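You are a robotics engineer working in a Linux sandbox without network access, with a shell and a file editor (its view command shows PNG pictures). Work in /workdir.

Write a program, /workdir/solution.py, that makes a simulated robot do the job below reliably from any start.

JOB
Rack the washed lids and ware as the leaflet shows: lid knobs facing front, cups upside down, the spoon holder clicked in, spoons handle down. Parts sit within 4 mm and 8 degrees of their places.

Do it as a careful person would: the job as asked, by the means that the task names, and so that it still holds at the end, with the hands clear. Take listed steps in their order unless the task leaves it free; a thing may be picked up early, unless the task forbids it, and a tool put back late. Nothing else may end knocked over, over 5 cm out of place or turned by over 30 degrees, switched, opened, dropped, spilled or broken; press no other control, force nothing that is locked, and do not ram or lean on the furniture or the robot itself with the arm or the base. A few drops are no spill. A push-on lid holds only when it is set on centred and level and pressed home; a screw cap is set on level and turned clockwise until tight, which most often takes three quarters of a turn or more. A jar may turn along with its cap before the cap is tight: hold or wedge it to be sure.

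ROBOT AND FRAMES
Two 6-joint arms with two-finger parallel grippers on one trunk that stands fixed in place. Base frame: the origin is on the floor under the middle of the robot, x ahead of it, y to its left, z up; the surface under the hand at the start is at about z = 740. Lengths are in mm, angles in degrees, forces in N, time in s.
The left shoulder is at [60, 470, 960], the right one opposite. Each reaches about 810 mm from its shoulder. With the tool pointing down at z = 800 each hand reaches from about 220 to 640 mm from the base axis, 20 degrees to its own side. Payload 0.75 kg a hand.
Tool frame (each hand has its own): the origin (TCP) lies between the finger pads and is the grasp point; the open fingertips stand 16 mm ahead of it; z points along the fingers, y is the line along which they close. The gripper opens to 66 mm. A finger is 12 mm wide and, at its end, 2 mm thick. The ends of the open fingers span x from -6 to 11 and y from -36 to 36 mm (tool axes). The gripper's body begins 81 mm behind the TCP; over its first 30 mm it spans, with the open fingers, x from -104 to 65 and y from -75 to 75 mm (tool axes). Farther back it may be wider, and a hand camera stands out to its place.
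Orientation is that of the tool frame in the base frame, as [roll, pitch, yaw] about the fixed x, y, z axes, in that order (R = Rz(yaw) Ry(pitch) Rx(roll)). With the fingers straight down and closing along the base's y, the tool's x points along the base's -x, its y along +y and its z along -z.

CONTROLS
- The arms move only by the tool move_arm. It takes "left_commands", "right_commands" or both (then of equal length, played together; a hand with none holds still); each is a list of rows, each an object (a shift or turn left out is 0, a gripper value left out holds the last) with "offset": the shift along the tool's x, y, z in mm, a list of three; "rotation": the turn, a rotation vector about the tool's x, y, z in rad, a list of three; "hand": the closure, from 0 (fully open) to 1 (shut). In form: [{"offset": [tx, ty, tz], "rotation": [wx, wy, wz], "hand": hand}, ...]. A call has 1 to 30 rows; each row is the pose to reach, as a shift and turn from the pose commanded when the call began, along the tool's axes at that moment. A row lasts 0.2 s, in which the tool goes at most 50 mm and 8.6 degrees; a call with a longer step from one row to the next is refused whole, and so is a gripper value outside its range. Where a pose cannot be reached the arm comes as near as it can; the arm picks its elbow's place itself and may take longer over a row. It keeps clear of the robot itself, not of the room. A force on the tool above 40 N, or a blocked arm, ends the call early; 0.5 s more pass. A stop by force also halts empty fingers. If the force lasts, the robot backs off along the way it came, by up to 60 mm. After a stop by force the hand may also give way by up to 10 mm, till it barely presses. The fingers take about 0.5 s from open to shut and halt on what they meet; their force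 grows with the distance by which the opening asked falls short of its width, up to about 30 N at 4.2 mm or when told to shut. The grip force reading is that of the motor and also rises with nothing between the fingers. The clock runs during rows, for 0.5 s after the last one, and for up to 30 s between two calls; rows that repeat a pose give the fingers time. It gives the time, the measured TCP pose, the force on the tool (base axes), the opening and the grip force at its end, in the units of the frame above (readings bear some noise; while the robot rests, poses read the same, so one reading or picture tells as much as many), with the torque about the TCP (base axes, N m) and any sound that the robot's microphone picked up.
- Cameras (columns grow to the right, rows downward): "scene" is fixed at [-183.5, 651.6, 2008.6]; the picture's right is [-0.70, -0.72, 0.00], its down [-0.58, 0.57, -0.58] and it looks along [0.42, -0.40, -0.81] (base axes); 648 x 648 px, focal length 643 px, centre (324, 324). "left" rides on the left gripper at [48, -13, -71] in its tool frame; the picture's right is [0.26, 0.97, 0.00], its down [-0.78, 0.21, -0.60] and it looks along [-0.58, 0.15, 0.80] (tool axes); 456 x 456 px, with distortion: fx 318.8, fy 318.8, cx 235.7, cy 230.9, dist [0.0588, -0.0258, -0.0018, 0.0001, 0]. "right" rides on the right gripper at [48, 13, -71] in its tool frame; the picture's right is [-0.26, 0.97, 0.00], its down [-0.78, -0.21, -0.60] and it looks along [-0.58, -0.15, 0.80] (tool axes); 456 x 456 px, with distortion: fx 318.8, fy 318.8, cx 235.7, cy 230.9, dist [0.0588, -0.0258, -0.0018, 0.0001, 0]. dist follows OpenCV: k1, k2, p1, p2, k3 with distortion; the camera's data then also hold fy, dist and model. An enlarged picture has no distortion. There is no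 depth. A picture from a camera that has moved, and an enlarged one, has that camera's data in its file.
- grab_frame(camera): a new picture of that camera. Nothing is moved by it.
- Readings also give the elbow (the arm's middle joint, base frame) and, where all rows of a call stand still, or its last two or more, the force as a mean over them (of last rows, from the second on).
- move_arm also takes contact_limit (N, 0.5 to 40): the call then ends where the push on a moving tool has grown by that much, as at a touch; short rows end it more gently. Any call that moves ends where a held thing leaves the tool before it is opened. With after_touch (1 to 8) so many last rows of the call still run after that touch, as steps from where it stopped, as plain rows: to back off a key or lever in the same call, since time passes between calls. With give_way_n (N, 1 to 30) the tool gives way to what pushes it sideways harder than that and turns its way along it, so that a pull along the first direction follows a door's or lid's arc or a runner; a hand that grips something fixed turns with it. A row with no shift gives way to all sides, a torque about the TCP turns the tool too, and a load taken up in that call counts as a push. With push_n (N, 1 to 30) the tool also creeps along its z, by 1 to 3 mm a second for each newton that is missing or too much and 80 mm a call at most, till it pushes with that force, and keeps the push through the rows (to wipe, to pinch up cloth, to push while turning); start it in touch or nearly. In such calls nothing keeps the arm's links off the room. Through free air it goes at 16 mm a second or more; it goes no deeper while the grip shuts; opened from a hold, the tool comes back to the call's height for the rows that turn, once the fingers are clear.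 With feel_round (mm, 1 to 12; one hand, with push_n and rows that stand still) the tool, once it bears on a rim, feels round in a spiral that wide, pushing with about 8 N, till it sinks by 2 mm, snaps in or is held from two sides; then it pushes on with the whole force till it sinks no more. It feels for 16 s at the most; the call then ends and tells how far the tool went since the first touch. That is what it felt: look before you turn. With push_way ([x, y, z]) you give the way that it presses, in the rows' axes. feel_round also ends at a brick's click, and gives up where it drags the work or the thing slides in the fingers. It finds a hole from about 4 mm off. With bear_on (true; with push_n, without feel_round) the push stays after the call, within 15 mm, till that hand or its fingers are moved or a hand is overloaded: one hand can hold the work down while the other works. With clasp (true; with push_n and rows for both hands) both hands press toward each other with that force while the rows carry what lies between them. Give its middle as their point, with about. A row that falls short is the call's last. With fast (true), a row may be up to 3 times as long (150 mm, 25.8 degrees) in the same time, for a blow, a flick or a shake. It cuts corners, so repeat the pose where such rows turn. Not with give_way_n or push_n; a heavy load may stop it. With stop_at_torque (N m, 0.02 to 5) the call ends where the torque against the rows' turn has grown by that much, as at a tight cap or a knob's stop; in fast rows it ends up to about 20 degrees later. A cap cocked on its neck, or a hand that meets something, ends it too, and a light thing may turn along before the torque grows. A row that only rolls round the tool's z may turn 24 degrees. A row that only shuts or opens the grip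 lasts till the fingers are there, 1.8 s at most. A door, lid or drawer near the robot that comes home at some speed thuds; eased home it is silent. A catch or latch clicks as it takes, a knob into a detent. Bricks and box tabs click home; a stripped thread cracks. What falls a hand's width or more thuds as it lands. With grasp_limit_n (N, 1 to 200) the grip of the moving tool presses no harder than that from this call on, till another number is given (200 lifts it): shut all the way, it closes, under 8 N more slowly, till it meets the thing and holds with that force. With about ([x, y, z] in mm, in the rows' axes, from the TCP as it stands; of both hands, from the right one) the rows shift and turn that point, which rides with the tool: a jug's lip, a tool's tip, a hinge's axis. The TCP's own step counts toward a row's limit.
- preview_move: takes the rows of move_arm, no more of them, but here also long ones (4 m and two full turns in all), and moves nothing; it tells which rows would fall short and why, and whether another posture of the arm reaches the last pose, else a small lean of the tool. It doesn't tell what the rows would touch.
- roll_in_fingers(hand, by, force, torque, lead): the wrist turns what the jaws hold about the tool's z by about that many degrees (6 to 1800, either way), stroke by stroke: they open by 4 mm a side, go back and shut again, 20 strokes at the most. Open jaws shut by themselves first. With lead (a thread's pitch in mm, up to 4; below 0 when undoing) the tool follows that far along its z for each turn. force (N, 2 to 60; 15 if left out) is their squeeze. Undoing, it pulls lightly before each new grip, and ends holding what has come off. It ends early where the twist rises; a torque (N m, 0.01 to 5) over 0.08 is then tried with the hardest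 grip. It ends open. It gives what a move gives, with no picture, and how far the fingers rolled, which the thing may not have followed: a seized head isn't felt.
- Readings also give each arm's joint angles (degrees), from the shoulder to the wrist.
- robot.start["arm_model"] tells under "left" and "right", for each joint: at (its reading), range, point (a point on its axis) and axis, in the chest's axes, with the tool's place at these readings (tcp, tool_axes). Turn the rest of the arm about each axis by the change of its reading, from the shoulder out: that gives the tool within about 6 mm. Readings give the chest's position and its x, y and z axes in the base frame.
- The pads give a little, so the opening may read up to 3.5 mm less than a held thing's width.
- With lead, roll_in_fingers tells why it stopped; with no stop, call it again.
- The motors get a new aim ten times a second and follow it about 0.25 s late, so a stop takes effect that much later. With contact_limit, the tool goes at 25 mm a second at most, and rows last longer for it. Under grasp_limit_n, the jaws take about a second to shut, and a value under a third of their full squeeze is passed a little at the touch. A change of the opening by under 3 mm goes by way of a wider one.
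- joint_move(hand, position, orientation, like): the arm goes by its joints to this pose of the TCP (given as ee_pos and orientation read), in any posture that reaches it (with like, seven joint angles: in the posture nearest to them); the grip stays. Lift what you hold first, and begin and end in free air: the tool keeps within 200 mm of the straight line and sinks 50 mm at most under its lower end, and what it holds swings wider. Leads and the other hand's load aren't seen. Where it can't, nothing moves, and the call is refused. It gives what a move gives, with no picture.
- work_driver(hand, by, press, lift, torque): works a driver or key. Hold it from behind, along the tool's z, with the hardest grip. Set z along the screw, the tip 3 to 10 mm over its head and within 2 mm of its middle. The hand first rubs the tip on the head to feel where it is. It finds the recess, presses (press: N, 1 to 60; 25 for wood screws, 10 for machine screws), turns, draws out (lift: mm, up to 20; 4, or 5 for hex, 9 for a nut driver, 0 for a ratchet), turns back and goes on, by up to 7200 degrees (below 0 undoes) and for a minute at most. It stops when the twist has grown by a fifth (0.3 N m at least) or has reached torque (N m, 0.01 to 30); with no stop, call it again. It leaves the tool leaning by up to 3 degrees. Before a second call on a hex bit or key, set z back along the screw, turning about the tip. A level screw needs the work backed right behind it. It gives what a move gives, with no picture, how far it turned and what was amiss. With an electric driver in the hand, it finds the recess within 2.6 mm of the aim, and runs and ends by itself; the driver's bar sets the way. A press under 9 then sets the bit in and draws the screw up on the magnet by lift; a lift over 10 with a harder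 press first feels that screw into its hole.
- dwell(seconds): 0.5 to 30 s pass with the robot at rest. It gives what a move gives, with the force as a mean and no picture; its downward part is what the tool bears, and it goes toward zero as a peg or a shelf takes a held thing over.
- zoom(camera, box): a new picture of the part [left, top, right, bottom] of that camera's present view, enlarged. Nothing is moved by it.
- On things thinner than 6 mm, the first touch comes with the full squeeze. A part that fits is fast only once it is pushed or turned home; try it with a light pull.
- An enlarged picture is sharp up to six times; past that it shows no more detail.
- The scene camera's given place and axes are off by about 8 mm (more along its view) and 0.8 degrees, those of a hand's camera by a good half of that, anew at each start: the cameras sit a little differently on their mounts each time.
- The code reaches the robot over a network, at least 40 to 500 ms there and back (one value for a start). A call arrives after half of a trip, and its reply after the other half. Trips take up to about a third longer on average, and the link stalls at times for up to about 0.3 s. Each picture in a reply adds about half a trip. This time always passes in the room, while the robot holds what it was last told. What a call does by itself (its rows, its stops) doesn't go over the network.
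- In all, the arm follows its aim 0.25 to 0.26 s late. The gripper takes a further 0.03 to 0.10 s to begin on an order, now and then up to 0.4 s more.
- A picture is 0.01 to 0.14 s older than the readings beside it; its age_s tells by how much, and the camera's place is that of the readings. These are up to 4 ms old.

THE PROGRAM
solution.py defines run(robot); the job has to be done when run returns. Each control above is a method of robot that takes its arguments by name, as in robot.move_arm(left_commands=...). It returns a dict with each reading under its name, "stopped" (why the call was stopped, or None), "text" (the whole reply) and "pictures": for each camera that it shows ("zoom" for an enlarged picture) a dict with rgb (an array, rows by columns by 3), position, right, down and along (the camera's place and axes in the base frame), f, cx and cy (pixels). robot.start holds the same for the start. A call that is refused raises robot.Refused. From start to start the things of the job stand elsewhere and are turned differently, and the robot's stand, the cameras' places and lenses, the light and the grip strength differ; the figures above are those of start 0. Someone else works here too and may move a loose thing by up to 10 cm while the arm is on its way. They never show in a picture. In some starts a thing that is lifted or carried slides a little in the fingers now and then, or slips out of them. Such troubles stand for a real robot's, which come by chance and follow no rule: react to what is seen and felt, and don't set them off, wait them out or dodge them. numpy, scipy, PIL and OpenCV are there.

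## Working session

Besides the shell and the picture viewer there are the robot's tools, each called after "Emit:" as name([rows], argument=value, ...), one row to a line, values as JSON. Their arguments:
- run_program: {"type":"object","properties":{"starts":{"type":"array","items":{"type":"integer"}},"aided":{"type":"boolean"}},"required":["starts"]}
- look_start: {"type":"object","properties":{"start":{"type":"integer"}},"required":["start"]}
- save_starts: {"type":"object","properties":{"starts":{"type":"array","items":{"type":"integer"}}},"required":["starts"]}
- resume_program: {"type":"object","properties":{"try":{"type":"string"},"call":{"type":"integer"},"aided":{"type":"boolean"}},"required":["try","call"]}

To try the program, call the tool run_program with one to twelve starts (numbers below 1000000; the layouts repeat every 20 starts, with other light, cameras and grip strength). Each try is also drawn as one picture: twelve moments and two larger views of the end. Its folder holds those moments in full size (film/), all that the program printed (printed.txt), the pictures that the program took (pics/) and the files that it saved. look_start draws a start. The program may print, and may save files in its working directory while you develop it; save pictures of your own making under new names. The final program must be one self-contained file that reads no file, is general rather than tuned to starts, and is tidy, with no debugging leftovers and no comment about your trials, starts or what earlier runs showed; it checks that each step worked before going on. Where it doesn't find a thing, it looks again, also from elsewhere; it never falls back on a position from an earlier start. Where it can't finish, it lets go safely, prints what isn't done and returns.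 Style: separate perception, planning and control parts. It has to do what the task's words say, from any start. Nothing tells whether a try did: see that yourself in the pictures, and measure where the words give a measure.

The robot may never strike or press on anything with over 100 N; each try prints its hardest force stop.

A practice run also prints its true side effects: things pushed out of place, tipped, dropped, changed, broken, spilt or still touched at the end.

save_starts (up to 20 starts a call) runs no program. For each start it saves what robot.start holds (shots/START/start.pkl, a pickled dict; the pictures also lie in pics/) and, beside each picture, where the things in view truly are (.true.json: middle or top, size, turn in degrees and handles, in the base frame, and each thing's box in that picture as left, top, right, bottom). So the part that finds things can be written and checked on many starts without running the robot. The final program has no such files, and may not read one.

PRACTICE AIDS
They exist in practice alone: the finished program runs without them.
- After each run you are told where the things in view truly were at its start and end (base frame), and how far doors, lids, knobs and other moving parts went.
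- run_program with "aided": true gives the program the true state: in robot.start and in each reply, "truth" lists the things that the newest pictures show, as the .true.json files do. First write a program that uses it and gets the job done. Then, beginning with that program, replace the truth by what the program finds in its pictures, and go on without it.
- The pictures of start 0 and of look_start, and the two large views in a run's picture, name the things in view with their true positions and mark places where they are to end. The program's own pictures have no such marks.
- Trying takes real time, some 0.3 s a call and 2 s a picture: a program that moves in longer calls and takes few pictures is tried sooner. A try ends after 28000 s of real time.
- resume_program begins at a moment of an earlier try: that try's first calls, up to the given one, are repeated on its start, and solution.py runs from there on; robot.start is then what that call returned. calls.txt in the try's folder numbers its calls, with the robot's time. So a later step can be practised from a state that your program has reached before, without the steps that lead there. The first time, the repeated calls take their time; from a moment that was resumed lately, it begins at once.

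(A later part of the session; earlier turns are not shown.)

```bash
cd /workdir/dev; cat src/30_things.py
```

```text
# ======================================================================================================================
# Measures of the things. A thing's frame has z up and its origin in the middle of its foot; a spoon's lies in its middle.
# ======================================================================================================================

class Shape:
    """What a thing looks like and what room it takes.

    lines:  samples of its edges: point, tangent, the normals of the two faces, whether it shows as a crease, and shade
            (1 where the thing is lighter than what lies beside it, -1 where darker, 0 where that is not known).
    flanks: its cones, whose outline depends on the eye: start, end, both radii, number of samples and shade.
    solids and balls: its bulk at rest and when carried; core: what of it hides its own edges.
    """

    def __init__(self, parts, solids, balls=None, core=None):
        self.lines = np.vstack([lines for lines, _ in parts])
        self.flanks = [flank for _, flanks in parts for flank in flanks]
        self.solids, self.balls, self.core = solids, balls, core or Solids()

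    def edges(self, eye):
        """Points, tangents, outward directions and shades of the edges that an eye in the shape's frame sees."""
        lines = self.lines
        first, second = (((eye - lines[:, :3]) * lines[:, k:k + 3]).sum(1) > 0 for k in (6, 9))
        lines = lines[(first != second) | (first & (lines[:, 12] > 0))]
        rows = [np.c_[lines[:, :6], lines[:, 9:12] + lines[:, 6:9] * (1 - lines[:, 12:13]), lines[:, 13]]]
        for start, end, low, high, count, shade in self.flanks:
            axis, length = unit(end - start), norm(end - start)
            level = (eye - start) @ axis
            toward = eye - start - level * axis
            cosine = (low + (high - low) * level / length) / max(norm(toward), 1e-6)
            for sign in (-1, 1) if abs(cosine) < 0.95 else ():
                out = cosine * unit(toward) + sign * math.sqrt(1 - cosine ** 2) * np.cross(axis, unit(toward))
                foot, head = start + low * out, end + high * out
                points = foot + ((np.arange(count) + 0.5) / count)[:, None] * (head - foot)
                rows.append(np.c_[points, np.tile(np.r_[unit(head - foot), out, shade], (count, 1))])
        rows = np.vstack(rows)
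        rows = rows[~self.core.hide(eye, rows[:, :3] + 0.5 * rows[:, 6:9] + 2 * unit(eye - rows[:, :3]))]
        return rows[:, :3], rows[:, 3:6], rows[:, 6:9], rows[:, 9]


def edge_samples(points, tangents, first, second, crease, shade):
    return np.column_stack([np.broadcast_to(v, np.shape(points)) for v in (points, tangents, first, second)]
                           + [np.full(len(points), float(v)) for v in (crease, shade)])


def lathe(profile, creases=(), shade=0, centre=(0, 0, 0), density=1.0):
    """The edges of a turned body. Its profile of (radius, height) runs upward on the outside."""
    profile, centre = np.array(profile, float), np.array(centre, float)
    steps = np.diff(profile, axis=0)
    normals = unit(steps[:, ::-1] * [1, -1])
    lines = [np.zeros((0, 14))]
    for i in range(1, len(profile) - 1):
        if i in creases or steps[i] @ normals[i - 1] < 0:
            out = circle(int(density * np.clip(1.5 * profile[i, 0], 24, 96)))
            first, second = (out * n[0] + EZ * n[1] for n in normals[i - 1:i + 1])
            lines.append(edge_samples(centre + out * profile[i, 0] + EZ * profile[i, 1], np.cross(EZ, out), first, second,
                                      i in creases, shade))
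    flanks = [(centre + EZ * a[1], centre + EZ * b[1], a[0], b[0], int(density * (b[1] - a[1]) / 5), shade)
              for a, b in zip(profile, profile[1:]) if b[1] - a[1] > 20 and b[1] - a[1] > abs(b[0] - a[0])]
    return np.vstack(lines), flanks


def flat_outline(corners, spacing, shade=0, both_sides=False):
    """The edges of an upward face, whose corners run anticlockwise."""
    corners, lines = np.array(corners, float), []
    for a, b in zip(corners, np.roll(corners, -1, 0)):
        count = max(1, round(norm(b - a) / spacing))
        points, out = a + ((np.arange(count) + 0.5) / count)[:, None] * (b - a), np.cross(unit(b - a), EZ)
        lines.append(edge_samples(points, unit(b - a), EZ, -EZ if both_sides else out, True, shade))
    return np.vstack(lines), []


def box_top(corner, opposite, spacing, shade=0):
    (x0, y0, _), (x1, y1, z) = np.minimum(corner, opposite), np.maximum(corner, opposite)
    return flat_outline([[x0, y0, z], [x1, y0, z], [x1, y1, z], [x0, y1, z]], spacing, shade)


# The rack's x points to the back and its y to the left; its origin lies on the counter under its middle.
RACK_FLOOR, RAIL_TOP, RAIL_SPREAD, SLOT_Y, BAR_THICKNESS = 14.0, 26.5, 35.0, 87.0, 6.0
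SLOTS = [(111.8, 30.0, 77.0, 30.8, 92.7), (49.8, 21.0, 75.0, 30.6, 90.6),  # x, distance of the two bars,
         (-15.2, 21.0, 63.0, 29.3, 77.4), (-80.3, 21.0, 51.0, 27.5, 63.7)]  # half length, top of bars, top of posts
TALL_PEGS = [(51.7, -53.2), (51.7, -139.3), (-28.3, -139.3)]
SHORT_PEGS = [(-103.3, -53.3), (-103.3, -139.8)]
SEAT = np.array([115.8, -99.2, 0.0])
SEAT_TOP = 22.7


def make_rack():
    boxes, rods = [], []
    for x, spacing, half, bar, post in SLOTS:
        for u in (x - spacing / 2, x + spacing / 2):
            boxes.append(([u - BAR_THICKNESS / 2, SLOT_Y - half, 6], [u + BAR_THICKNESS / 2, SLOT_Y + half, bar]))
            rods += [([u, SLOT_Y + v, bar - 8], [u, SLOT_Y + v, post], 3.05, 10) for v in (-half, half)]
    boxes += [([-110, SLOT_Y + v - 2, 6], [131, SLOT_Y + v + 2, RAIL_TOP]) for v in (-RAIL_SPREAD, RAIL_SPREAD)]
    for end in (-1, 1):
        boxes.append((SEAT + [-17.8, end * 71.25, 6], SEAT + [17.8, end * 74.85, SEAT_TOP]))
        boxes += [(SEAT + [u * 14.2, end * 49.8, 6], SEAT + [u * 17.8, end * 71.25, SEAT_TOP]) for u in (-1, 1)]
    for pegs, foot, shoulder, level, top, count in ((TALL_PEGS, 16.0, 10.8, 59.2, 67.0, 8), (SHORT_PEGS, 17.7, 13.8, 28.0, 35.4, 3)):
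        for (x, y), way in itertools.product(pegs, (EX, EY, -EX, -EY)):
            rods.append(([x, y, 15] + foot * way, [x, y, level] + shoulder * way, 2.5, count))
            rods.append(([x, y, top] + way, [x, y, top] + 7 * way, 2.5, 2))
    parts = [box_top(a, b, 6, 1) for a, b in boxes]
    parts.append((np.zeros((0, 14)), [(np.array(a, float), np.array(b, float), r, r, count, 1) for a, b, r, count in rods]))
    wires = Solids.join([Solids.box(a, b) for a, b in boxes] + [Solids.rod(a, b, r) for a, b, r, _ in rods])
    walls = Solids.join([Solids.box([-150, -190, 0], [150, 190, RACK_FLOOR])]
                        + [Solids.box([s * 141, -190, 0], [s * 150, 190, 36]) for s in (-1, 1)]
                        + [Solids.box([-150, s * 181, 0], [150, s * 190, 36]) for s in (-1, 1)])
    return Shape(parts, wires + walls, core=wires + walls.grown(-1).only(slice(1, None)))


def make_lid(radius, height):
    rim = [(radius - 12, 3), (radius - 1, 3.2), (radius, 5), (radius - 1, 7), (radius - 12, 9)]
    knob = [(r, height - d) for r, d in ((10.3, 14), (18.5, 10.5), (20.5, 8), (20.5, 4.5), (18.5, 2.3), (10, 0.6), (0, 0))]
    head = Solids.disc(20.5, height - 12, height) + Solids.disc(11, 20, height - 12) + Solids.disc(16.5, 10, height - 24)
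    dome = Solids.disc(radius, 3, 8) + Solids.disc(radius - 13, 0, 12) + Solids.disc(0.55 * radius, 8, height - 33)
    balls = np.vstack([ball_ring(radius - 3, 5, 3, 64), ball_ring(radius - 16, 6, 6, 36), ball_ring(0.45 * radius, 11, 9, 12),
                       ball_ring(14, height - 6, 6.5, 10), [[0, 0, height - 24, 14]]])
    return Shape([lathe(rim), lathe(knob, shade=-1, density=2)], head + dome, balls, (head + dome).grown(-2.2))


def make_cup(mouth, shoulder, top, height):
    """A tumbler or a bowl, upside down."""
    levels = np.linspace(0, height, round(height / 12) + 1)
    radii = np.interp(levels, [0, height - 2.6], [mouth, shoulder])
    solids = Solids.join(Solids.disc((r0 + r1) / 2, z0, z1) for r0, r1, z0, z1 in zip(radii, radii[1:], levels, levels[1:]))
    balls = np.vstack([ball_ring(r - 4, np.clip(z, 4, height - 4), 4, 18) for r, z in zip(radii, levels)])
    profile = [(0, 0), (mouth, 0), (shoulder, height - 2.6), (top, height), (0, height)]
    return Shape([lathe(profile, creases=(2, 3), density=1.5)], solids, balls)


def make_plate():
    profile = [(0, 0), (85.5, 0), (88, 15.7), (84.8, 15.9), (82.3, 2.5), (0, 2.5)]
    wall = Solids.join(Solids.box([83, -10, 0], [88, 10, 16]).moved(rot_z(a)) for a in range(0, 360, 12))
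    balls = np.vstack([ball_ring(82.5, 3, 3, 64), ball_ring(85, 13, 3, 64), ball_ring(60, 4, 4, 24), ball_ring(30, 4, 4, 12)])
    lines, _ = lathe(profile, creases=(2, 3, 4))
    floor = (abs(lines[:, 2] - 2.5) < 0.1)
    lines[floor, 6:12] = np.tile(unit(lines[floor, 6:9] + 0.5 * EZ), 2)
    return Shape([(lines, [])], Solids.disc(85, 0, 2.5) + wall, balls, Solids.disc(84, 0.5, 2))


TUBES = (-54.0, -18.0, 18.0, 54.0)
HOLDER_HEIGHT, HOLDER_BASE = 66.0, 8.0


def make_holder():
    tube = [(12.6, HOLDER_BASE + 2), (12.6, 65), (11, HOLDER_HEIGHT), (7.75, 62.4), (7.75, 60)]
    parts = [lathe(tube, creases=(1, 3), centre=(x, 0, 0)) for x in TUBES]
    for lines, _ in parts:
        lines[:, 6:12] = np.tile(unit(lines[:, 6:9] + lines[:, 9:12] + 3 * EZ), 2)
    foot = [[-70.3, -13.4], [70.3, -13.4], [70.3, 13.4], [-70.3, 13.4]]
    lower, _ = flat_outline(np.c_[foot, np.full(4, 0.5)], 5)
    lower[:, 6:9], lower[:, 12] = -EZ, 0
    parts += [flat_outline(np.c_[foot, np.full(4, HOLDER_BASE - 0.4)], 5), (lower, [])]
    tubes = Solids.join(Solids.rod([x, 0, 0], [x, 0, HOLDER_HEIGHT], 12.6) for x in TUBES)
    rest = Solids.box([-70.5, -13.5, 0], [70.5, 13.5, HOLDER_BASE]) + Solids.box([-54, -2, 0], [54, 2, 62])
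    balls = np.vstack([np.c_[grid(TUBES, [0], [20, 37, 54]), np.full(12, 12.6)],
                       np.c_[grid(np.linspace(-66.5, 66.5, 12), [-9.5, 9.5], [4]), np.full(24, 4)]])
    return Shape(parts, tubes + rest, balls, (tubes.moved(shift(z=-4)) + rest).grown(-0.5))


SPOON_HALF = 70.5


def make_spoon():
    handle = [(29, 3.2), (0, 4.3), (-67, 4.3), (-SPOON_HALF, 1.2)]
    angles = np.radians(np.linspace(-158, 158, 32))
    bowl = np.c_[50 + 20.5 * np.cos(angles), 13.3 * np.sin(angles)]
    corners = np.vstack([handle, np.array(handle[::-1]) * [1, -1], bowl])
    solids = Solids.box([-SPOON_HALF, -4.3, -1], [30, 4.3, 1]) + Solids.rod([45, 0, -3], [45, 0, 3], 13.3) \
        + Solids.rod([58, 0, -3], [58, 0, 3], 12.3)
    balls = np.vstack([np.c_[grid(np.linspace(-68.5, 28, 17), [-2.3, 2.3], [0]), np.full(34, 2)],
                       np.c_[(bowl[::2] - [50, 0]) * 0.82 + [50, 0], np.zeros(16), np.full(16, 3)]])
    return Shape([flat_outline(np.c_[corners, np.zeros(len(corners))], 3.5, both_sides=True)], solids, balls)


RACK = make_rack()
LID_SIZES = {"large lid": (86.0, 54.2), "medium lid": (74.0, 51.8), "small lid": (62.0, 49.4)}
CUP_SIZES = {"tumbler": (31.0, 23.25, 20.0, 85.0), "bowl": (29.0, 24.9, 22.0, 34.0)}
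SHAPES = {"plate": make_plate(), "holder": make_holder(), "spoon": make_spoon(),
          **{kind: make_lid(*size) for kind, size in LID_SIZES.items()},
          **{kind: make_cup(*size) for kind, size in CUP_SIZES.items()}}
COUNTER, TRAY, SPOON_REST = 740.0, 4.0, 14.0
```

```bash
cd /workdir/dev; cat src/40_perception.py
```

```text
# ======================================================================================================================
# Perception
# ======================================================================================================================

def camera_pose(picture):
    left, _, right = np.linalg.svd(np.c_[picture["right"], picture["down"], picture["along"]])
    pose = shift(*picture["position"])
    pose[:3, :3] = left @ right
    return pose


def sample(image, pixels):
    """The image's values at pixels of any array shape; zero outside it."""
    flat = np.reshape(pixels, (-1, 2)).astype(np.float32)
    padded = np.pad(flat, ((0, -len(flat) % 1024), (0, 0))).reshape(-1, 1024, 2)
    values = cv2.remap(image, padded, None, cv2.INTER_LINEAR)
    return values.reshape(-1, *image.shape[2:])[:len(flat)].reshape(pixels.shape[:-1] + image.shape[2:])


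def gradients(image, smoothing):
    smooth = cv2.GaussianBlur(image, (0, 0), smoothing)
    return cv2.Sobel(smooth, cv2.CV_32F, 1, 0, scale=1 / 8), cv2.Sobel(smooth, cv2.CV_32F, 0, 1, scale=1 / 8)


def edge_field(gx, gy, faint):
    """Each pixel's edge as a vector at twice its angle, whose length tends to 1 for edges stronger than faint."""
    field = np.dstack([(gx * gx - gy * gy).sum(2), 2 * (gx * gy).sum(2)])
    return field / ((gx * gx + gy * gy).sum(2, keepdims=True) + np.float32(faint ** 2))


def doubled(normals):
    return np.stack([normals[..., 0] ** 2 - normals[..., 1] ** 2, 2 * normals[..., 0] * normals[..., 1]], -1)


class Camera:
    """The lens that took a picture, a true pose for it, and the parts of the robot that stand in its way."""

    def __init__(self, picture, pose, blockers=Solids()):
        self.pose, self.eye, self.blockers = pose, pose[:3, 3], blockers
        self.focal, self.centre = picture["f"], np.array([picture["cx"], picture["cy"]]) - 0.5
        self.lens, self.size = picture.get("dist"), np.array(np.shape(picture["rgb"])[1::-1])

    def project(self, points):
        local = (points - self.eye) @ self.pose[:3, :3]
        flat = local[..., :2] / np.maximum(local[..., 2:], 1.0)
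        if self.lens is not None:
            k1, k2, p1, p2, _ = self.lens
            x, y = flat[..., 0], flat[..., 1]
            square = np.minimum(x * x + y * y, 1.6)
            gain = 1 + k1 * square + k2 * square ** 2
            flat = np.stack([x * gain + 2 * p1 * x * y + p2 * (square + 2 * x * x),
                             y * gain + 2 * p2 * x * y + p1 * (square + 2 * y * y)], -1)
        return flat * self.focal + self.centre

    def sees(self, points, others=Solids()):
        pixels = self.project(points)
        seen = ((pixels > 3) & (pixels < self.size - 4)).all(1)
        seen &= (points - self.eye) @ self.pose[:3, 2] > 20
        near = points[seen] + 1.5 * unit(self.eye - points[seen])
        seen[seen] = ~(self.blockers + others).hide(self.eye, near)
        return seen


class View(Camera):
    """A picture with its camera."""

    def __init__(self, picture, pose, blockers):
        super().__init__(picture, pose, blockers)
        self.rgb = np.asarray(picture["rgb"], np.float32)[..., :3]
        self.gx, self.gy = gradients(self.rgb, 0.8)
        self.faint = 1.0 + 2.5 * np.percentile(norm(np.dstack([self.gx, self.gy])[::3, ::3], axis=2), 30)
        self.fields = {}

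    def field(self, blur):
        """The edge field, blurred by so many pixels but kept at its height."""
        blur = 2 ** (round(2 * math.log2(max(blur, 0.7))) / 2)
        if blur not in self.fields:
            self.fields[blur] = cv2.GaussianBlur(edge_field(self.gx, self.gy, 1.5 * self.faint), (0, 0), blur) * math.hypot(1, blur / 1.5)
        return self.fields[blur]


class Outline:
    """The edges of a shape that one view should show when the shape is near a pose."""

    def __init__(self, shape, pose, view, others):
        self.view = view
        points, tangents, outward, shades = shape.edges(apply(inverse(pose), view.eye))
        seen = view.sees(apply(pose, points), others)
        self.share = seen.sum() / max(len(seen), 1)
        self.points, self.tangents = points[seen], tangents[seen]
        pixels, normals = self.trace(pose)
        self.shades = shades[seen] * np.sign(((view.project(apply(pose, self.points + 0.1 * outward[seen])) - pixels) * normals).sum(1))
        self.scale = view.focal / np.median(norm(apply(pose, self.points) - view.eye, axis=1)) if seen.any() else 1.0

    def __len__(self):
        return len(self.points)

    def trace(self, poses, every=1):
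        points, tangents = self.points[::every], self.tangents[::every]
        pixels = self.view.project(apply(poses, points))
        along = self.view.project(apply(poses, points + 0.1 * tangents)) - pixels
        return pixels, unit(along[..., ::-1] * [1, -1])

    def scores(self, poses, blur):
        """How well the picture's edges agree with the shape at each pose, with a leeway of blur millimetres."""
        pixels, normals = self.trace(poses, 1 + len(self) // 160)
        return (sample(self.view.field(blur * self.scale), pixels) * doubled(normals)).sum(2).mean(1)

    def match(self, pose, reach):
        """The picture's edge beside each point: where it is, its normal, how far off it is, and whether there is one."""
        pixels, normals = self.trace(pose)
        steps = np.arange(-reach - 0.5, reach + 0.6, 0.5)
        spots = pixels[:, None] + steps[:, None] * normals[:, None]
        gx, gy = sample(self.view.gx, spots), sample(self.view.gy, spots)
        nx, ny = normals[:, 0, None, None], normals[:, 1, None, None]
        across = gx * nx + gy * ny
        strength = norm(across, axis=2)
        middle = strength[:, 1:-1]
        peaks = (middle >= strength[:, :-2]) & (middle > strength[:, 2:]) & (middle > self.view.faint)
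        peaks &= ((strength > 1.7 * norm(gx * ny - gy * nx, axis=2)) & (across.sum(2) * self.shades[:, None] <= 0))[:, 1:-1]
        merit = peaks * np.sqrt(middle) * np.exp(-(steps[1:-1] / reach) ** 2)
        rows, best = np.arange(len(self)), merit.argmax(1) + 1
        before, at, after = (strength[rows, best + k] for k in (-1, 0, 1))
        offsets = steps[best] + 0.25 * (before - after) / np.minimum(before - 2 * at + after, -1e-6)
        found = merit.max(1) > 0
        offsets = np.where(found, offsets, 0)
        return pixels + offsets[:, None] * normals, normals, offsets, found


class Fit:
    """The pose near a guess at which a shape's edges lie best on those in some views.

    The guess may be off by spread (three shifts, three turns) in the frame pivot. support is the share of the edges in
    view that were found, seen how much of the shape was in view, summed over the views, and covariance is in the pivot's axes.
    """

    def __init__(self, shape, guess, spread, views, others=Solids(), pivot=None, search=True):
        self.shape, self.guess, self.views, self.others = shape, guess, views, others
        self.spread = np.maximum(np.array(spread, float), 1e-3)
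        self.pivot = guess if pivot is None else pivot
        self.twist, self.covariance = np.zeros(6), np.diag(self.spread ** 2)
        self.support = self.seen = 0.0
        if search:
            self.search()
        self.refine((2.5, 2.0, 1.2, 0.9) if search else (5.0, 4.0, 3.0, 2.0, 1.5, 1.0))
        self.pose = self.pose_at(self.twist)

    def pose_at(self, twists):
        return self.pivot @ from_twist(twists) @ inverse(self.pivot) @ self.guess

    def outlines(self):
        outlines = [Outline(self.shape, self.pose_at(self.twist), view, self.others) for view in self.views]
        return [outline for outline in outlines if len(outline) >= 12]

    def search(self):
        """Tries many poses, keeps the best and scatters new ones ever closer round them."""
        random = np.random.default_rng(0)
        twists = random.normal(size=(1500, 6)) * self.spread * random.choice([0.5, 1.0, 1.6], (1500, 1))
        for blur, scatter in ((2.4, 0.35), (1.4, 0.2), (0.8, 0.1), (0.5, 0.0)):
            poses, outlines = self.pose_at(twists), self.outlines()
            scores = -0.01 * np.log1p((twists / self.spread) ** 2).sum(1)
            for outline in outlines:
                scores += outline.scores(poses, blur) * outline.share / sum(o.share for o in outlines)
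            best = twists[np.argsort(-scores)[:25]]
            self.twist = best[0]
            steps = random.normal(size=(750, 6)) * np.minimum(self.spread, 8) * scatter * random.choice([0.4, 1.0], (750, 1))
            twists = np.vstack([best, np.repeat(best, 30, 0) + steps])

    def refine(self, reaches):
        for reach in reaches:
            outlines = self.outlines()
            reach_of = [reach * max(1.5, 0.8 * o.scale) for o in outlines]
            matches = [o.match(self.pose_at(self.twist), pixels) for o, pixels in zip(outlines, reach_of)]
            for _ in range(2):
                poses = self.pose_at(self.twist + np.vstack([np.zeros(6), 0.01 * np.eye(6)]))
                information, pull = np.diag(self.spread ** -2), self.twist / self.spread ** 2
                for outline, leeway, (targets, normals, _, found) in zip(outlines, reach_of, matches):
                    errors = ((outline.view.project(apply(poses, outline.points)) - targets) * normals).sum(2)[:, found]
                    slopes = (errors[1:] - errors[0]) / 0.01
                    weights = 1 / (1 + (errors[0] / (0.35 * leeway)) ** 2) / max(1.2, 0.8 * outline.scale) ** 2
                    information, pull = information + (slopes * weights) @ slopes.T, pull + (slopes * weights) @ errors[0]
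                self.covariance = np.linalg.inv(information)
                self.twist = self.twist - self.covariance @ pull
        self.seen = sum(outline.share for outline in outlines)
        self.supports = [found.mean() for _, _, _, found in matches]
        self.support = sum(o.share * s for o, s in zip(outlines, self.supports)) / max(self.seen, 1e-6)


def align_rack(guess, view, window, rolls, depths=(0,)):
    """Swings a guess about the camera, by up to window degrees, till the rack's white wires lie on those in the picture."""
    outline = Outline(RACK, guess, view, Solids())
    margin, size = int(view.focal * math.tan(window * DEG)), view.rgb.shape[:2]
    best = (0.0, guess)
    if len(outline) < 100:
        return best
    light = np.log(view.rgb.mean(2) + 20)
    slopes = [np.pad(g, margin) for g in gradients(light, max(1.0, 1.2 * outline.scale))]
    for roll, depth in itertools.product(rolls, depths):
        moved = shift(z=depth) @ rot_z(roll)
        pixels, normals = outline.trace(view.pose @ moved @ inverse(view.pose) @ guess)
        columns, rows = np.clip(np.round(pixels).astype(int), 0, np.array(size[::-1]) - 1).T
        scores = 0
        for k in (0, 1):
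            template = np.zeros(size, np.float32)
            np.add.at(template, (rows, columns), -normals[:, k] * outline.shades)
            scores = scores + cv2.matchTemplate(slopes[k], template, cv2.TM_CCORR)
        row, column = np.unravel_index(scores.argmax(), scores.shape)
        if scores[row, column] > best[0]:
            middle = np.r_[(pixels.mean(0) - view.centre) / view.focal, 1]
            swing = np.cross(unit(middle), unit(middle + np.array([column - margin, row - margin, 0]) / view.focal))
            best = (scores[row, column], view.pose @ from_twist(np.r_[0, 0, 0, swing / DEG]) @ moved @ inverse(view.pose) @ guess)
    return best


def sight_rack(guess, view, window, others=Solids()):
    """The rack's pose as one view shows it, from a guess that may be off by window degrees as seen from the camera."""
    if window > 0.4:
        rolls = np.arange(-int(0.4 * window), int(0.4 * window) + 1) * 2.0
        guess = align_rack(guess, view, window, rolls, (-14, 0, 14) if window > 5 else (0,))[1]
    return Fit(RACK, guess, [15, 15, 15, 3, 3, 3], [view], others, pivot=view.pose, search=False)


class Calibration:
    """Where the arms, their cameras and the rack truly are, worked out from how the hand cameras see the rack.

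    The world frame is the base frame, set level and with z = 0 on the counter. The unknowns are the rack's place, the
    trunk's height and lean, and for each arm the seat of its shoulder, the offsets of its joints and the seat of its camera.
    """

    ARM_SPREADS = [1.2, 1.2, 1.2, 0.12, 0.12, 0.01] + [1.5, 1.5, 2.0, 3.5, 3.5, 3.5] + [4.0, 4.0, 4.0, 0.5, 0.5, 0.5]
    SPREADS = np.array([25.0, 25.0, 4.0] + [3.0, 0.3, 0.3] + 2 * ARM_SPREADS)

    def __init__(self):
        self.values, self.covariance = np.zeros(len(self.SPREADS)), np.diag(self.SPREADS ** 2)
        self.first_rack, self.sightings = np.eye(4), []

    def _arm(self, side, values):
        values = self.values if values is None else values
        return values[..., 6 + 18 * SIDES.index(side):][..., :18], values

    def trunk(self, values=None):
        values = self.values if values is None else values
        return shift(z=960 - COUNTER) @ from_twist(values[..., [3, 3, 3, 4, 5, 5]] * [0, 0, 1, 1, 1, 0]) @ shift(z=-960)

    def rack(self, values=None):
        values = self.values if values is None else values
        return self.first_rack @ from_twist(values[..., [0, 1, 1, 2, 2, 2]] * [1, 1, 0, 0, 0, 1])

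    def shoulder(self, side, values=None):
        arm, values = self._arm(side, values)
        return self.trunk(values) @ shoulder_pose(side) @ from_twist(arm[..., :6])

    def offsets(self, side, values=None):
        return self._arm(side, values)[0][..., 6:12]

    def mount(self, side, values=None):
        return from_twist(self._arm(side, values)[0][..., 12:]) @ camera_mount(side)

    def camera(self, side, readings, values=None):
        return self.shoulder(side, values) @ tool_pose(readings + self.offsets(side, values)) @ self.mount(side, values)

    def _varied(self):
        return self.values + np.vstack([np.zeros(len(self.values)), np.diag(self.SPREADS) * 1e-3])

    def slopes(self, side, readings):
        """How the camera's pose against the rack changes with each unknown, in the camera's axes."""
        values = self._varied()
        poses = inverse(self.rack(values)) @ self.camera(side, readings, values)
        return to_twist(inverse(poses[0]) @ poses[1:]).T / (self.SPREADS * 1e-3)

    def doubt(self, side, readings):
        """By how many degrees the rack may lie off its expected place in the picture."""
        slopes = self.slopes(side, readings)
        spreads = np.sqrt(np.diag(slopes @ self.covariance @ slopes.T))
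        return norm(spreads[:2]) / 330 / DEG + spreads[3:].max()

    def add(self, side, readings, camera_in_rack, covariance):
        self.sightings.append((side, readings, camera_in_rack, covariance + np.diag([0.3] * 3 + [0.05] * 3) ** 2))
        for step in range(5):
            information, pull = np.diag(self.SPREADS ** -2), self.values / self.SPREADS ** 2
            self.misfits = []
            for side, readings, seen, noise in self.sightings:
                error = to_twist(inverse(seen) @ inverse(self.rack()) @ self.camera(side, readings))
                weight = np.linalg.inv(noise)
                self.misfits.append(math.sqrt(error @ weight @ error))
                weight = weight / (1 + (self.misfits[-1] / 5) ** 2 if step > 1 else 1)
                slopes = self.slopes(side, readings)
                information, pull = information + slopes.T @ weight @ slopes, pull + slopes.T @ weight @ error
            self.covariance = np.linalg.inv(information)
            self.values = self.values - self.covariance @ pull
```

```bash
cd /workdir/dev; cat src/50_planning.py src/60_control.py
```

```text
# ======================================================================================================================
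# Planning
# ======================================================================================================================

ROBOT_TABLE = Solids.box([-260, -620, 50], [178, 620, 96])
COUNTER_TOP = Solids.box([-500, -1500, -100], [1500, 1500, 0])
TRAY_RIMS = Solids.box([-500, -1500, -100], [1500, 1500, 15])
UNSEEN_THINGS = Solids.box([-500, -1500, -100], [1500, 1500, 110])
BEHIND_RACK = Solids.box([0, -225, 0], [20, 225, 310]).moved(shift(168) @ rot_y(23)) + Solids.box([345, -1500, 0], [500, 1500, 900]) \
    + Solids.box([-500, -1200, 0], [500, -980, 900])
CLOTHS = Solids.box([-180, 600, 0], [300, 900, 60])
JOINT_LEVERS = np.array([10.0, 10.0, 7.0, 3.5, 4.0, 2.5])  # about how far a degree moves the hand
PLAN_LOW, PLAN_HIGH = np.array([-120.0, -70, 22, -160, 12, -165]), np.array([120.0, 64, 150, 160, 114, 165])


class Thing:
    """A piece of ware: where it was last seen, which arm holds it, and the place in the rack that it has been put in."""

    def __init__(self, kind, pose):
        self.kind, self.shape, self.pose = kind, SHAPES[kind], pose
        self.held = False
        self.place = None


class Room:
    """What is known to stand round the robot."""

    def __init__(self):
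        self.rack, self.things, self.surveyed = None, [], False

    def ware(self, without=()):
        return Solids.join(t.shape.solids.moved(t.pose) for t in self.things if not t.held and t not in without)

    def fixtures(self):
        if self.rack is None:
            return ROBOT_TABLE + BEHIND_RACK.moved(shift(440)).only([True, True, False])
        return ROBOT_TABLE + (RACK.solids + BEHIND_RACK).moved(self.rack)

    def near_work(self, without=()):
        """What a hand must miss when it reaches down to a thing."""
        return self.fixtures() + self.ware(without) + COUNTER_TOP.moved(shift(z=TRAY - 2))

    def on_the_way(self, without=()):
        """What a hand must miss on its way from one place to the next."""
        if not self.surveyed:
            return self.fixtures() + UNSEEN_THINGS
        return self.fixtures() + self.ware(without) + TRAY_RIMS + CLOTHS.moved(self.rack)


class Body:
    """An arm's bulk in the world, with its fingers at one opening and perhaps a load: a shape and its pose in the tool frame."""

    def __init__(self, side, shoulder, opening, load=None):
        self.side, self.shoulder, self.opening, self.load = side, shoulder, opening, load
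        loads = [move_balls(load[1], load[0].balls)] if load else []
        self.front = np.vstack([finger_balls(opening)] + loads)
        self.hand = hand_balls(side) + [0, 0, 0, 3]

    def holding(self, opening, load=None):
        return Body(self.side, self.shoulder, opening, load)

    def tool(self, joints):
        return self.shoulder @ tool_pose(joints)

    def solve(self, tools, slack=0.0):
        """The joints for tool poses; NaN where they are out of range."""
        joints = solve_joints(inverse(self.shoulder) @ tools)[..., 0, :]
        return np.where(((joints > PLAN_LOW - slack) & (joints < PLAN_HIGH + slack)).all(-1, keepdims=True), joints, np.nan)

    def line(self, start, end, step=8.0):
        """The joints along the straight way between two tool poses."""
        twist = to_twist(inverse(start) @ end)
        count = math.ceil(max(norm(twist[:3]), 3 * norm(twist[3:]), 1e-3) / step)
        return self.solve(between(start, end, np.linspace(0, 1, count + 1)), slack=8.0)

    def limbs(self, links):
        base = self.shoulder[:3, 3]
        return [(base - 130 * EZ, base + 30 * EZ, 70)] + limb_ends(links)

    def solids(self, joints, with_load=True):
        links = self.shoulder @ link_poses(joints)
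        parts = [Solids.rod(*limb) for limb in self.limbs(links)] + [hand_solids(self.opening).moved(links[6])]
        return Solids.join(parts + ([self.load[0].solids.moved(links[6] @ self.load[1])] if self.load and with_load else []))

    def gap(self, joints, obstacles):
        """The least distance from the obstacles and from the arm itself."""
        links = self.shoulder @ link_poses(joints)
        limbs = self.limbs(links)
        front, hand = move_balls(links[6], self.front), move_balls(links[6], self.hand)
        arm = np.vstack([ball_chain(a, b, r + 4, r + 4, 2 + int(norm(b - a) / 45)) for a, b, r in limbs[2:]])
        own = Solids.join(Solids.rod(*limb) for limb in limbs[:4])
        return min(obstacles.gap(front, 40), obstacles.gap(hand, 40), obstacles.gap(arm, 40),
                   own.gap(np.vstack([front, hand[self.hand[:, 2] > -140]]), 40) + 6)

    def least_gap(self, path, obstacles, enough=-np.inf):
        """The least gap along a path; the search ends at once when it falls to enough."""
        least = -np.inf if np.isnan(path).any() else np.inf
        for joints in path:
            if least <= enough:
                break
            least = min(least, self.gap(joints, obstacles))
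        return least

    def free(self, start, end, obstacles, margin):
        length, done = travel_length(start, end), 0.0
        while done < length:
            gap = self.gap(start + (end - start) * done / length, obstacles)
            if gap < margin:
                return False
            done += max(gap - margin / 2, 5.0)
        return True


def travel_length(start, end):
    return norm((end - start) * JOINT_LEVERS, axis=-1)


def strain(joints):
    """How near a posture comes to the ends of the joints' ranges: 0 when well inside, NaN when outside."""
    room = np.minimum(joints - PLAN_LOW, PLAN_HIGH - joints)
    return (np.maximum(1 - room / 18, 0) ** 2).sum(-1)


def plan_path(body, start, goal, obstacles, margin=16.0):
    """Postures from start to goal whose straight joins keep clear of the obstacles, or None."""
    ends = [min(margin, body.gap(joints, obstacles) - 1.5) for joints in (start, goal)]
    if min(ends) >= margin and body.free(start, goal, obstacles, margin):
        return [start, goal]
    random = np.random.default_rng(0)
    nodes = [start, goal]
    for joints, height, back in itertools.product((start, goal, (start + goal) / 2), (25, 70, 140), (0, 60)):
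        nodes.append(body.solve(shift(z=height) @ body.tool(joints) @ shift(z=-back)))
    for spread in (0, 12, 25, 40):
        around = between_joints(start, goal, random.uniform(size=30 if spread else 0)) + [0, -spread / 2, 0, 0, 0, 0]
        nodes += list(np.clip(around + random.normal(size=around.shape) * spread, PLAN_LOW, PLAN_HIGH))
        nodes = nodes[:2] + [n for n in nodes[2:] if not np.isnan(n).any() and body.gap(n, obstacles) > margin]
        lengths = travel_length(np.array(nodes)[:, None], np.array(nodes)) + 60
        lengths[0, 1] *= 1 if min(ends) >= margin else 4
        checked = set()
        for _ in range(150):
            before = csgraph.dijkstra(lengths, indices=1, return_predecessors=True)[1]
            if before[0] < 0:
                break
            route = [0]
            while route[-1] != 1:
                route.append(before[route[-1]])
            for i, j in set(zip(route, route[1:])) - checked:
                if not body.free(nodes[i], nodes[j], obstacles, min([margin] + [ends[k] for k in (i, j) if k < 2])):
                    lengths[i, j] = lengths[j, i] = np.inf
                    break
                checked.add((i, j))
            else:
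                return [nodes[i] for i in route]
    return None


def between_joints(start, end, shares):
    return start + np.multiply.outer(shares, end - start)


def viewpoints(body, target, distances, elevations, rolls=(0,)):
    """Postures in which the hand's camera sees a point between the open fingers, and where the camera then is."""
    mount = camera_mount(body.side)
    sight = frame(mount[:3, 3], [-0.48, -0.13 * MIRROR[body.side], 0.87], EX)
    azimuth, elevation, roll, distance = grid(range(-180, 180, 15), elevations, rolls, distances).T
    eyes = shift(*target) @ rot_z(azimuth) @ rot_y(90 + elevation) @ rot_z(roll)
    eyes[:, :3, 3] -= distance[:, None] * eyes[:, :3, 2]
    joints = body.solve(eyes @ inverse(sight))
    reached = ~np.isnan(joints[:, 0])
    return joints[reached], eyes[reached, :3, 3]


def rest_postures(side):
    """Postures with the hand drawn in and high up."""
    return np.array([[waist * MIRROR[side], lean, 112, 0, 92, 0] for waist in (0, -25, 25, -50, -75) for lean in (-38, -52)], float)


def telling_postures(calibration, side, postures, now):
    """The postures in the order of how much a sight of the rack from them would tell, less a little for the way there."""
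    noise = np.array([0.6] * 3 + [0.1] * 3)
    slopes = np.array([calibration.slopes(side, joints - calibration.offsets(side)) for joints in postures]) / noise[:, None]
    gains = np.linalg.slogdet(np.eye(6) + slopes @ calibration.covariance @ np.swapaxes(slopes, 1, 2))[1]
    return np.argsort(travel_length(now, postures) / 2500 - gains / gains.max() * 2)


# ======================================================================================================================
# Control
# ======================================================================================================================

class Setback(Exception):
    """A step did not work."""


def joint_readings(reply, side):
    angles, sign = reply[side + "_joint angles"], MIRROR[side]
    return np.array([sign * angles[0], angles[1], angles[3], sign * angles[4], angles[5], sign * angles[6]], float)


class Arm:
    """Moves one arm in the world frame. Its joints are soft and have friction, so their aims lead the angles wanted."""

    def __init__(self, robot, side, calibration):
        self.robot, self.side, self.calibration = robot, side, calibration
        self.thing = self.grip = None  # what it holds, and that thing's pose in the tool frame
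        self.aim, self.push, self.trim = None, np.zeros(6), np.zeros(6)
        self.read(robot.start)

    def read(self, reply):
        self.reply = reply
        self.readings, self.width = joint_readings(reply, self.side), reply[self.side + "_width"]

    @property
    def joints(self):
        return self.readings + self.calibration.offsets(self.side)

    @property
    def body(self):
        load = (self.thing.shape, self.grip) if self.thing else None
        return Body(self.side, self.calibration.shoulder(self.side), self.width, load)

    @property
    def tool(self):
        return self.calibration.shoulder(self.side) @ tool_pose(self.joints)

    def lead(self, joints, push):
        """The aims at which the joints come to these angles when pushed in these directions."""
        torques = gravity_torques(joints)
        sag = torques * [0, 0.15, 0.13, 0.2, 0.1, 0] + [0, 0.11, 0, 0, 0, 0]
        friction = np.array([0.1, 0.2 + 0.08 * abs(torques[1]), 0.38, 0.15, 0.12, 0.1])
        return joints - self.calibration.offsets(self.side) - sag + push * friction + self.trim

    def take_command(self):
        """Gives the arm an aim where it stands, so that later rows have a known pose to count from."""
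        self.push, self.trim = np.zeros(6), np.zeros(6)
        aim = self.lead(self.joints, self.push)
        pose, sign = shoulder_pose(self.side) @ tool_pose(aim), MIRROR[self.side]
        self.read(self.robot.joint_move(
            hand=self.side, position=pose[:3, 3].tolist(), orientation=(Rotation.from_matrix(pose[:3, :3]).as_euler("xyz") / DEG).tolist(),
            like=[float(a) for a in (sign * aim[0], aim[1], 0, aim[2], sign * aim[3], aim[4], sign * aim[5])]))
        self.aim = aim

    def play(self, aims):
        """Sends joint aims, one for each row."""
        for first in range(0, len(aims), 30):
            part = aims[first:first + 30]
            twists = to_twist(inverse(tool_pose(self.aim)) @ tool_pose(part))
            rows = [{"offset": t[:3].tolist(), "rotation": (t[3:] * DEG).tolist()} for t in twists]
            self.read(self.robot.move_arm(**{self.side + "_commands": rows}))
            self.aim = part[-1]
            if self.reply["stopped"] or "out of reach" in self.reply["text"]:
                self.aim = None
                raise Setback(f"the {self.side} arm was stopped: {self.reply['stopped'] or 'out of reach'}")

    def follow(self, path):
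        """Passes through postures, one for each row."""
        if np.isnan(path).any():
            raise Setback(f"the {self.side} arm cannot reach that far")
        if self.aim is None:
            self.take_command()
        aims, last = [], self.joints
        for joints in path:
            moving = abs(joints - last) * JOINT_LEVERS > 0.45
            self.push, last = np.where(moving, np.sign(joints - last), self.push), np.where(moving, joints, last)
            aims.append(self.lead(joints, self.push))
        self.play(np.array(aims))

    def travel(self, corners, step=None):
        """Goes through postures in straight joins, easing off at each. A row is at most step millimetres long."""
        step = step or (24.0 if self.thing else 38.0)
        path = []
        for start, end in zip(corners, corners[1:]):
            tools = tool_pose(between_joints(start, end, np.linspace(0, 1, 13)))
            twists = to_twist(inverse(tools[:-1]) @ tools[1:])
            count = math.ceil(12 * max(norm(twists[:, :3], axis=1).max(), 5.5 * norm(twists[:, 3:], axis=1).max(), 0.1) / step)
            speeds = np.r_[0.25, 0.6, np.ones(max(count - 1, 0)), 0.6, 0.25]
            path += list(between_joints(start, end, np.cumsum(speeds) / speeds.sum()))
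        self.trim = self.trim / 2
        self.follow(np.array(path))

    def slide(self, tool, step=8.0):
        """Takes the tool along a straight line."""
        self.follow(self.body.line(self.tool, tool, step)[1:])

    def miss(self, tool, points):
        """How far points that ride with the tool are from where they would be at this tool pose."""
        return apply(self.tool, points) - apply(tool, points)

    def settle(self, tool, tolerance=1.0, points=np.zeros((1, 3)), weights=(1, 1, 1), tries=6):
        """Corrects the aim till the points are within the tolerance, and tells whether they are."""
        goal = self.body.solve(tool, slack=10.0)
        for _ in range(tries):
            if norm(self.miss(tool, points) * weights, axis=1).max() < tolerance:
                return True
            errors = goal - self.joints
            self.trim = np.clip(self.trim + np.where(errors * self.push > 0, 0.85, 0.5) * np.nan_to_num(errors), -1.0, 1.0)
            self.follow(goal[None])
        return norm(self.miss(tool, points) * weights, axis=1).max() < tolerance

    def set_opening(self, opening, **options):
        hand = float(np.clip(1 - opening / FULL_OPENING, 0, 1))
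        self.read(self.robot.move_arm(**{self.side + "_commands": [{"hand": hand}]}, **options))


class Cameras:
    """Takes pictures and gives them their true poses."""

    def __init__(self, robot, calibration, arms):
        self.robot, self.calibration, self.arms = robot, calibration, arms
        self.lenses = robot.start["pictures"]
        self.scene_pose = calibration.trunk() @ camera_pose(self.lenses["scene"])

    def blockers(self, name, without=None):
        """The robot as it stands, but for one held thing."""
        return Solids.join([ROBOT_TABLE] + [arm.body.solids(arm.joints, arm.thing is not without) for arm in self.arms.values()])

    def camera(self, name, without=None):
        pose = self.scene_pose if name == "scene" else self.calibration.camera(name, self.arms[name].readings)
        return Camera(self.lenses[name], pose, self.blockers(name, without))

    def take(self, name, points=None, border=0.0, without=None):
        """A view from a camera, enlarged to some points with a border of so many millimetres if they are given."""
        camera = self.camera(name, without)
        half = np.inf
        if points is not None:
            pixels = np.clip(camera.project(points), 0, camera.size)
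            half = max(np.ptp(pixels, axis=0).max() / 2 + border * camera.focal / norm(points.mean(0) - camera.eye), camera.size[0] / 11)
        if half < 0.42 * camera.size[0]:
            middle = np.clip((pixels.min(0) + pixels.max(0)) / 2, half + 1, camera.size - half - 1).astype(int)
            picture = self.robot.zoom(camera=name, box=[int(v) for v in np.r_[middle - int(half), middle + int(half)]])["pictures"]["zoom"]
        else:
            picture = self.robot.grab_frame(camera=name)["pictures"][name]
        if name == "scene":
            return View(picture, self.scene_pose, camera.blockers)
        arm = self.arms[name]
        arm.readings = nearest_joints(inverse(shoulder_pose(name)) @ camera_pose(picture) @ inverse(camera_mount(name)), arm.readings)
        return View(picture, self.calibration.camera(name, arm.readings), camera.blockers)
```

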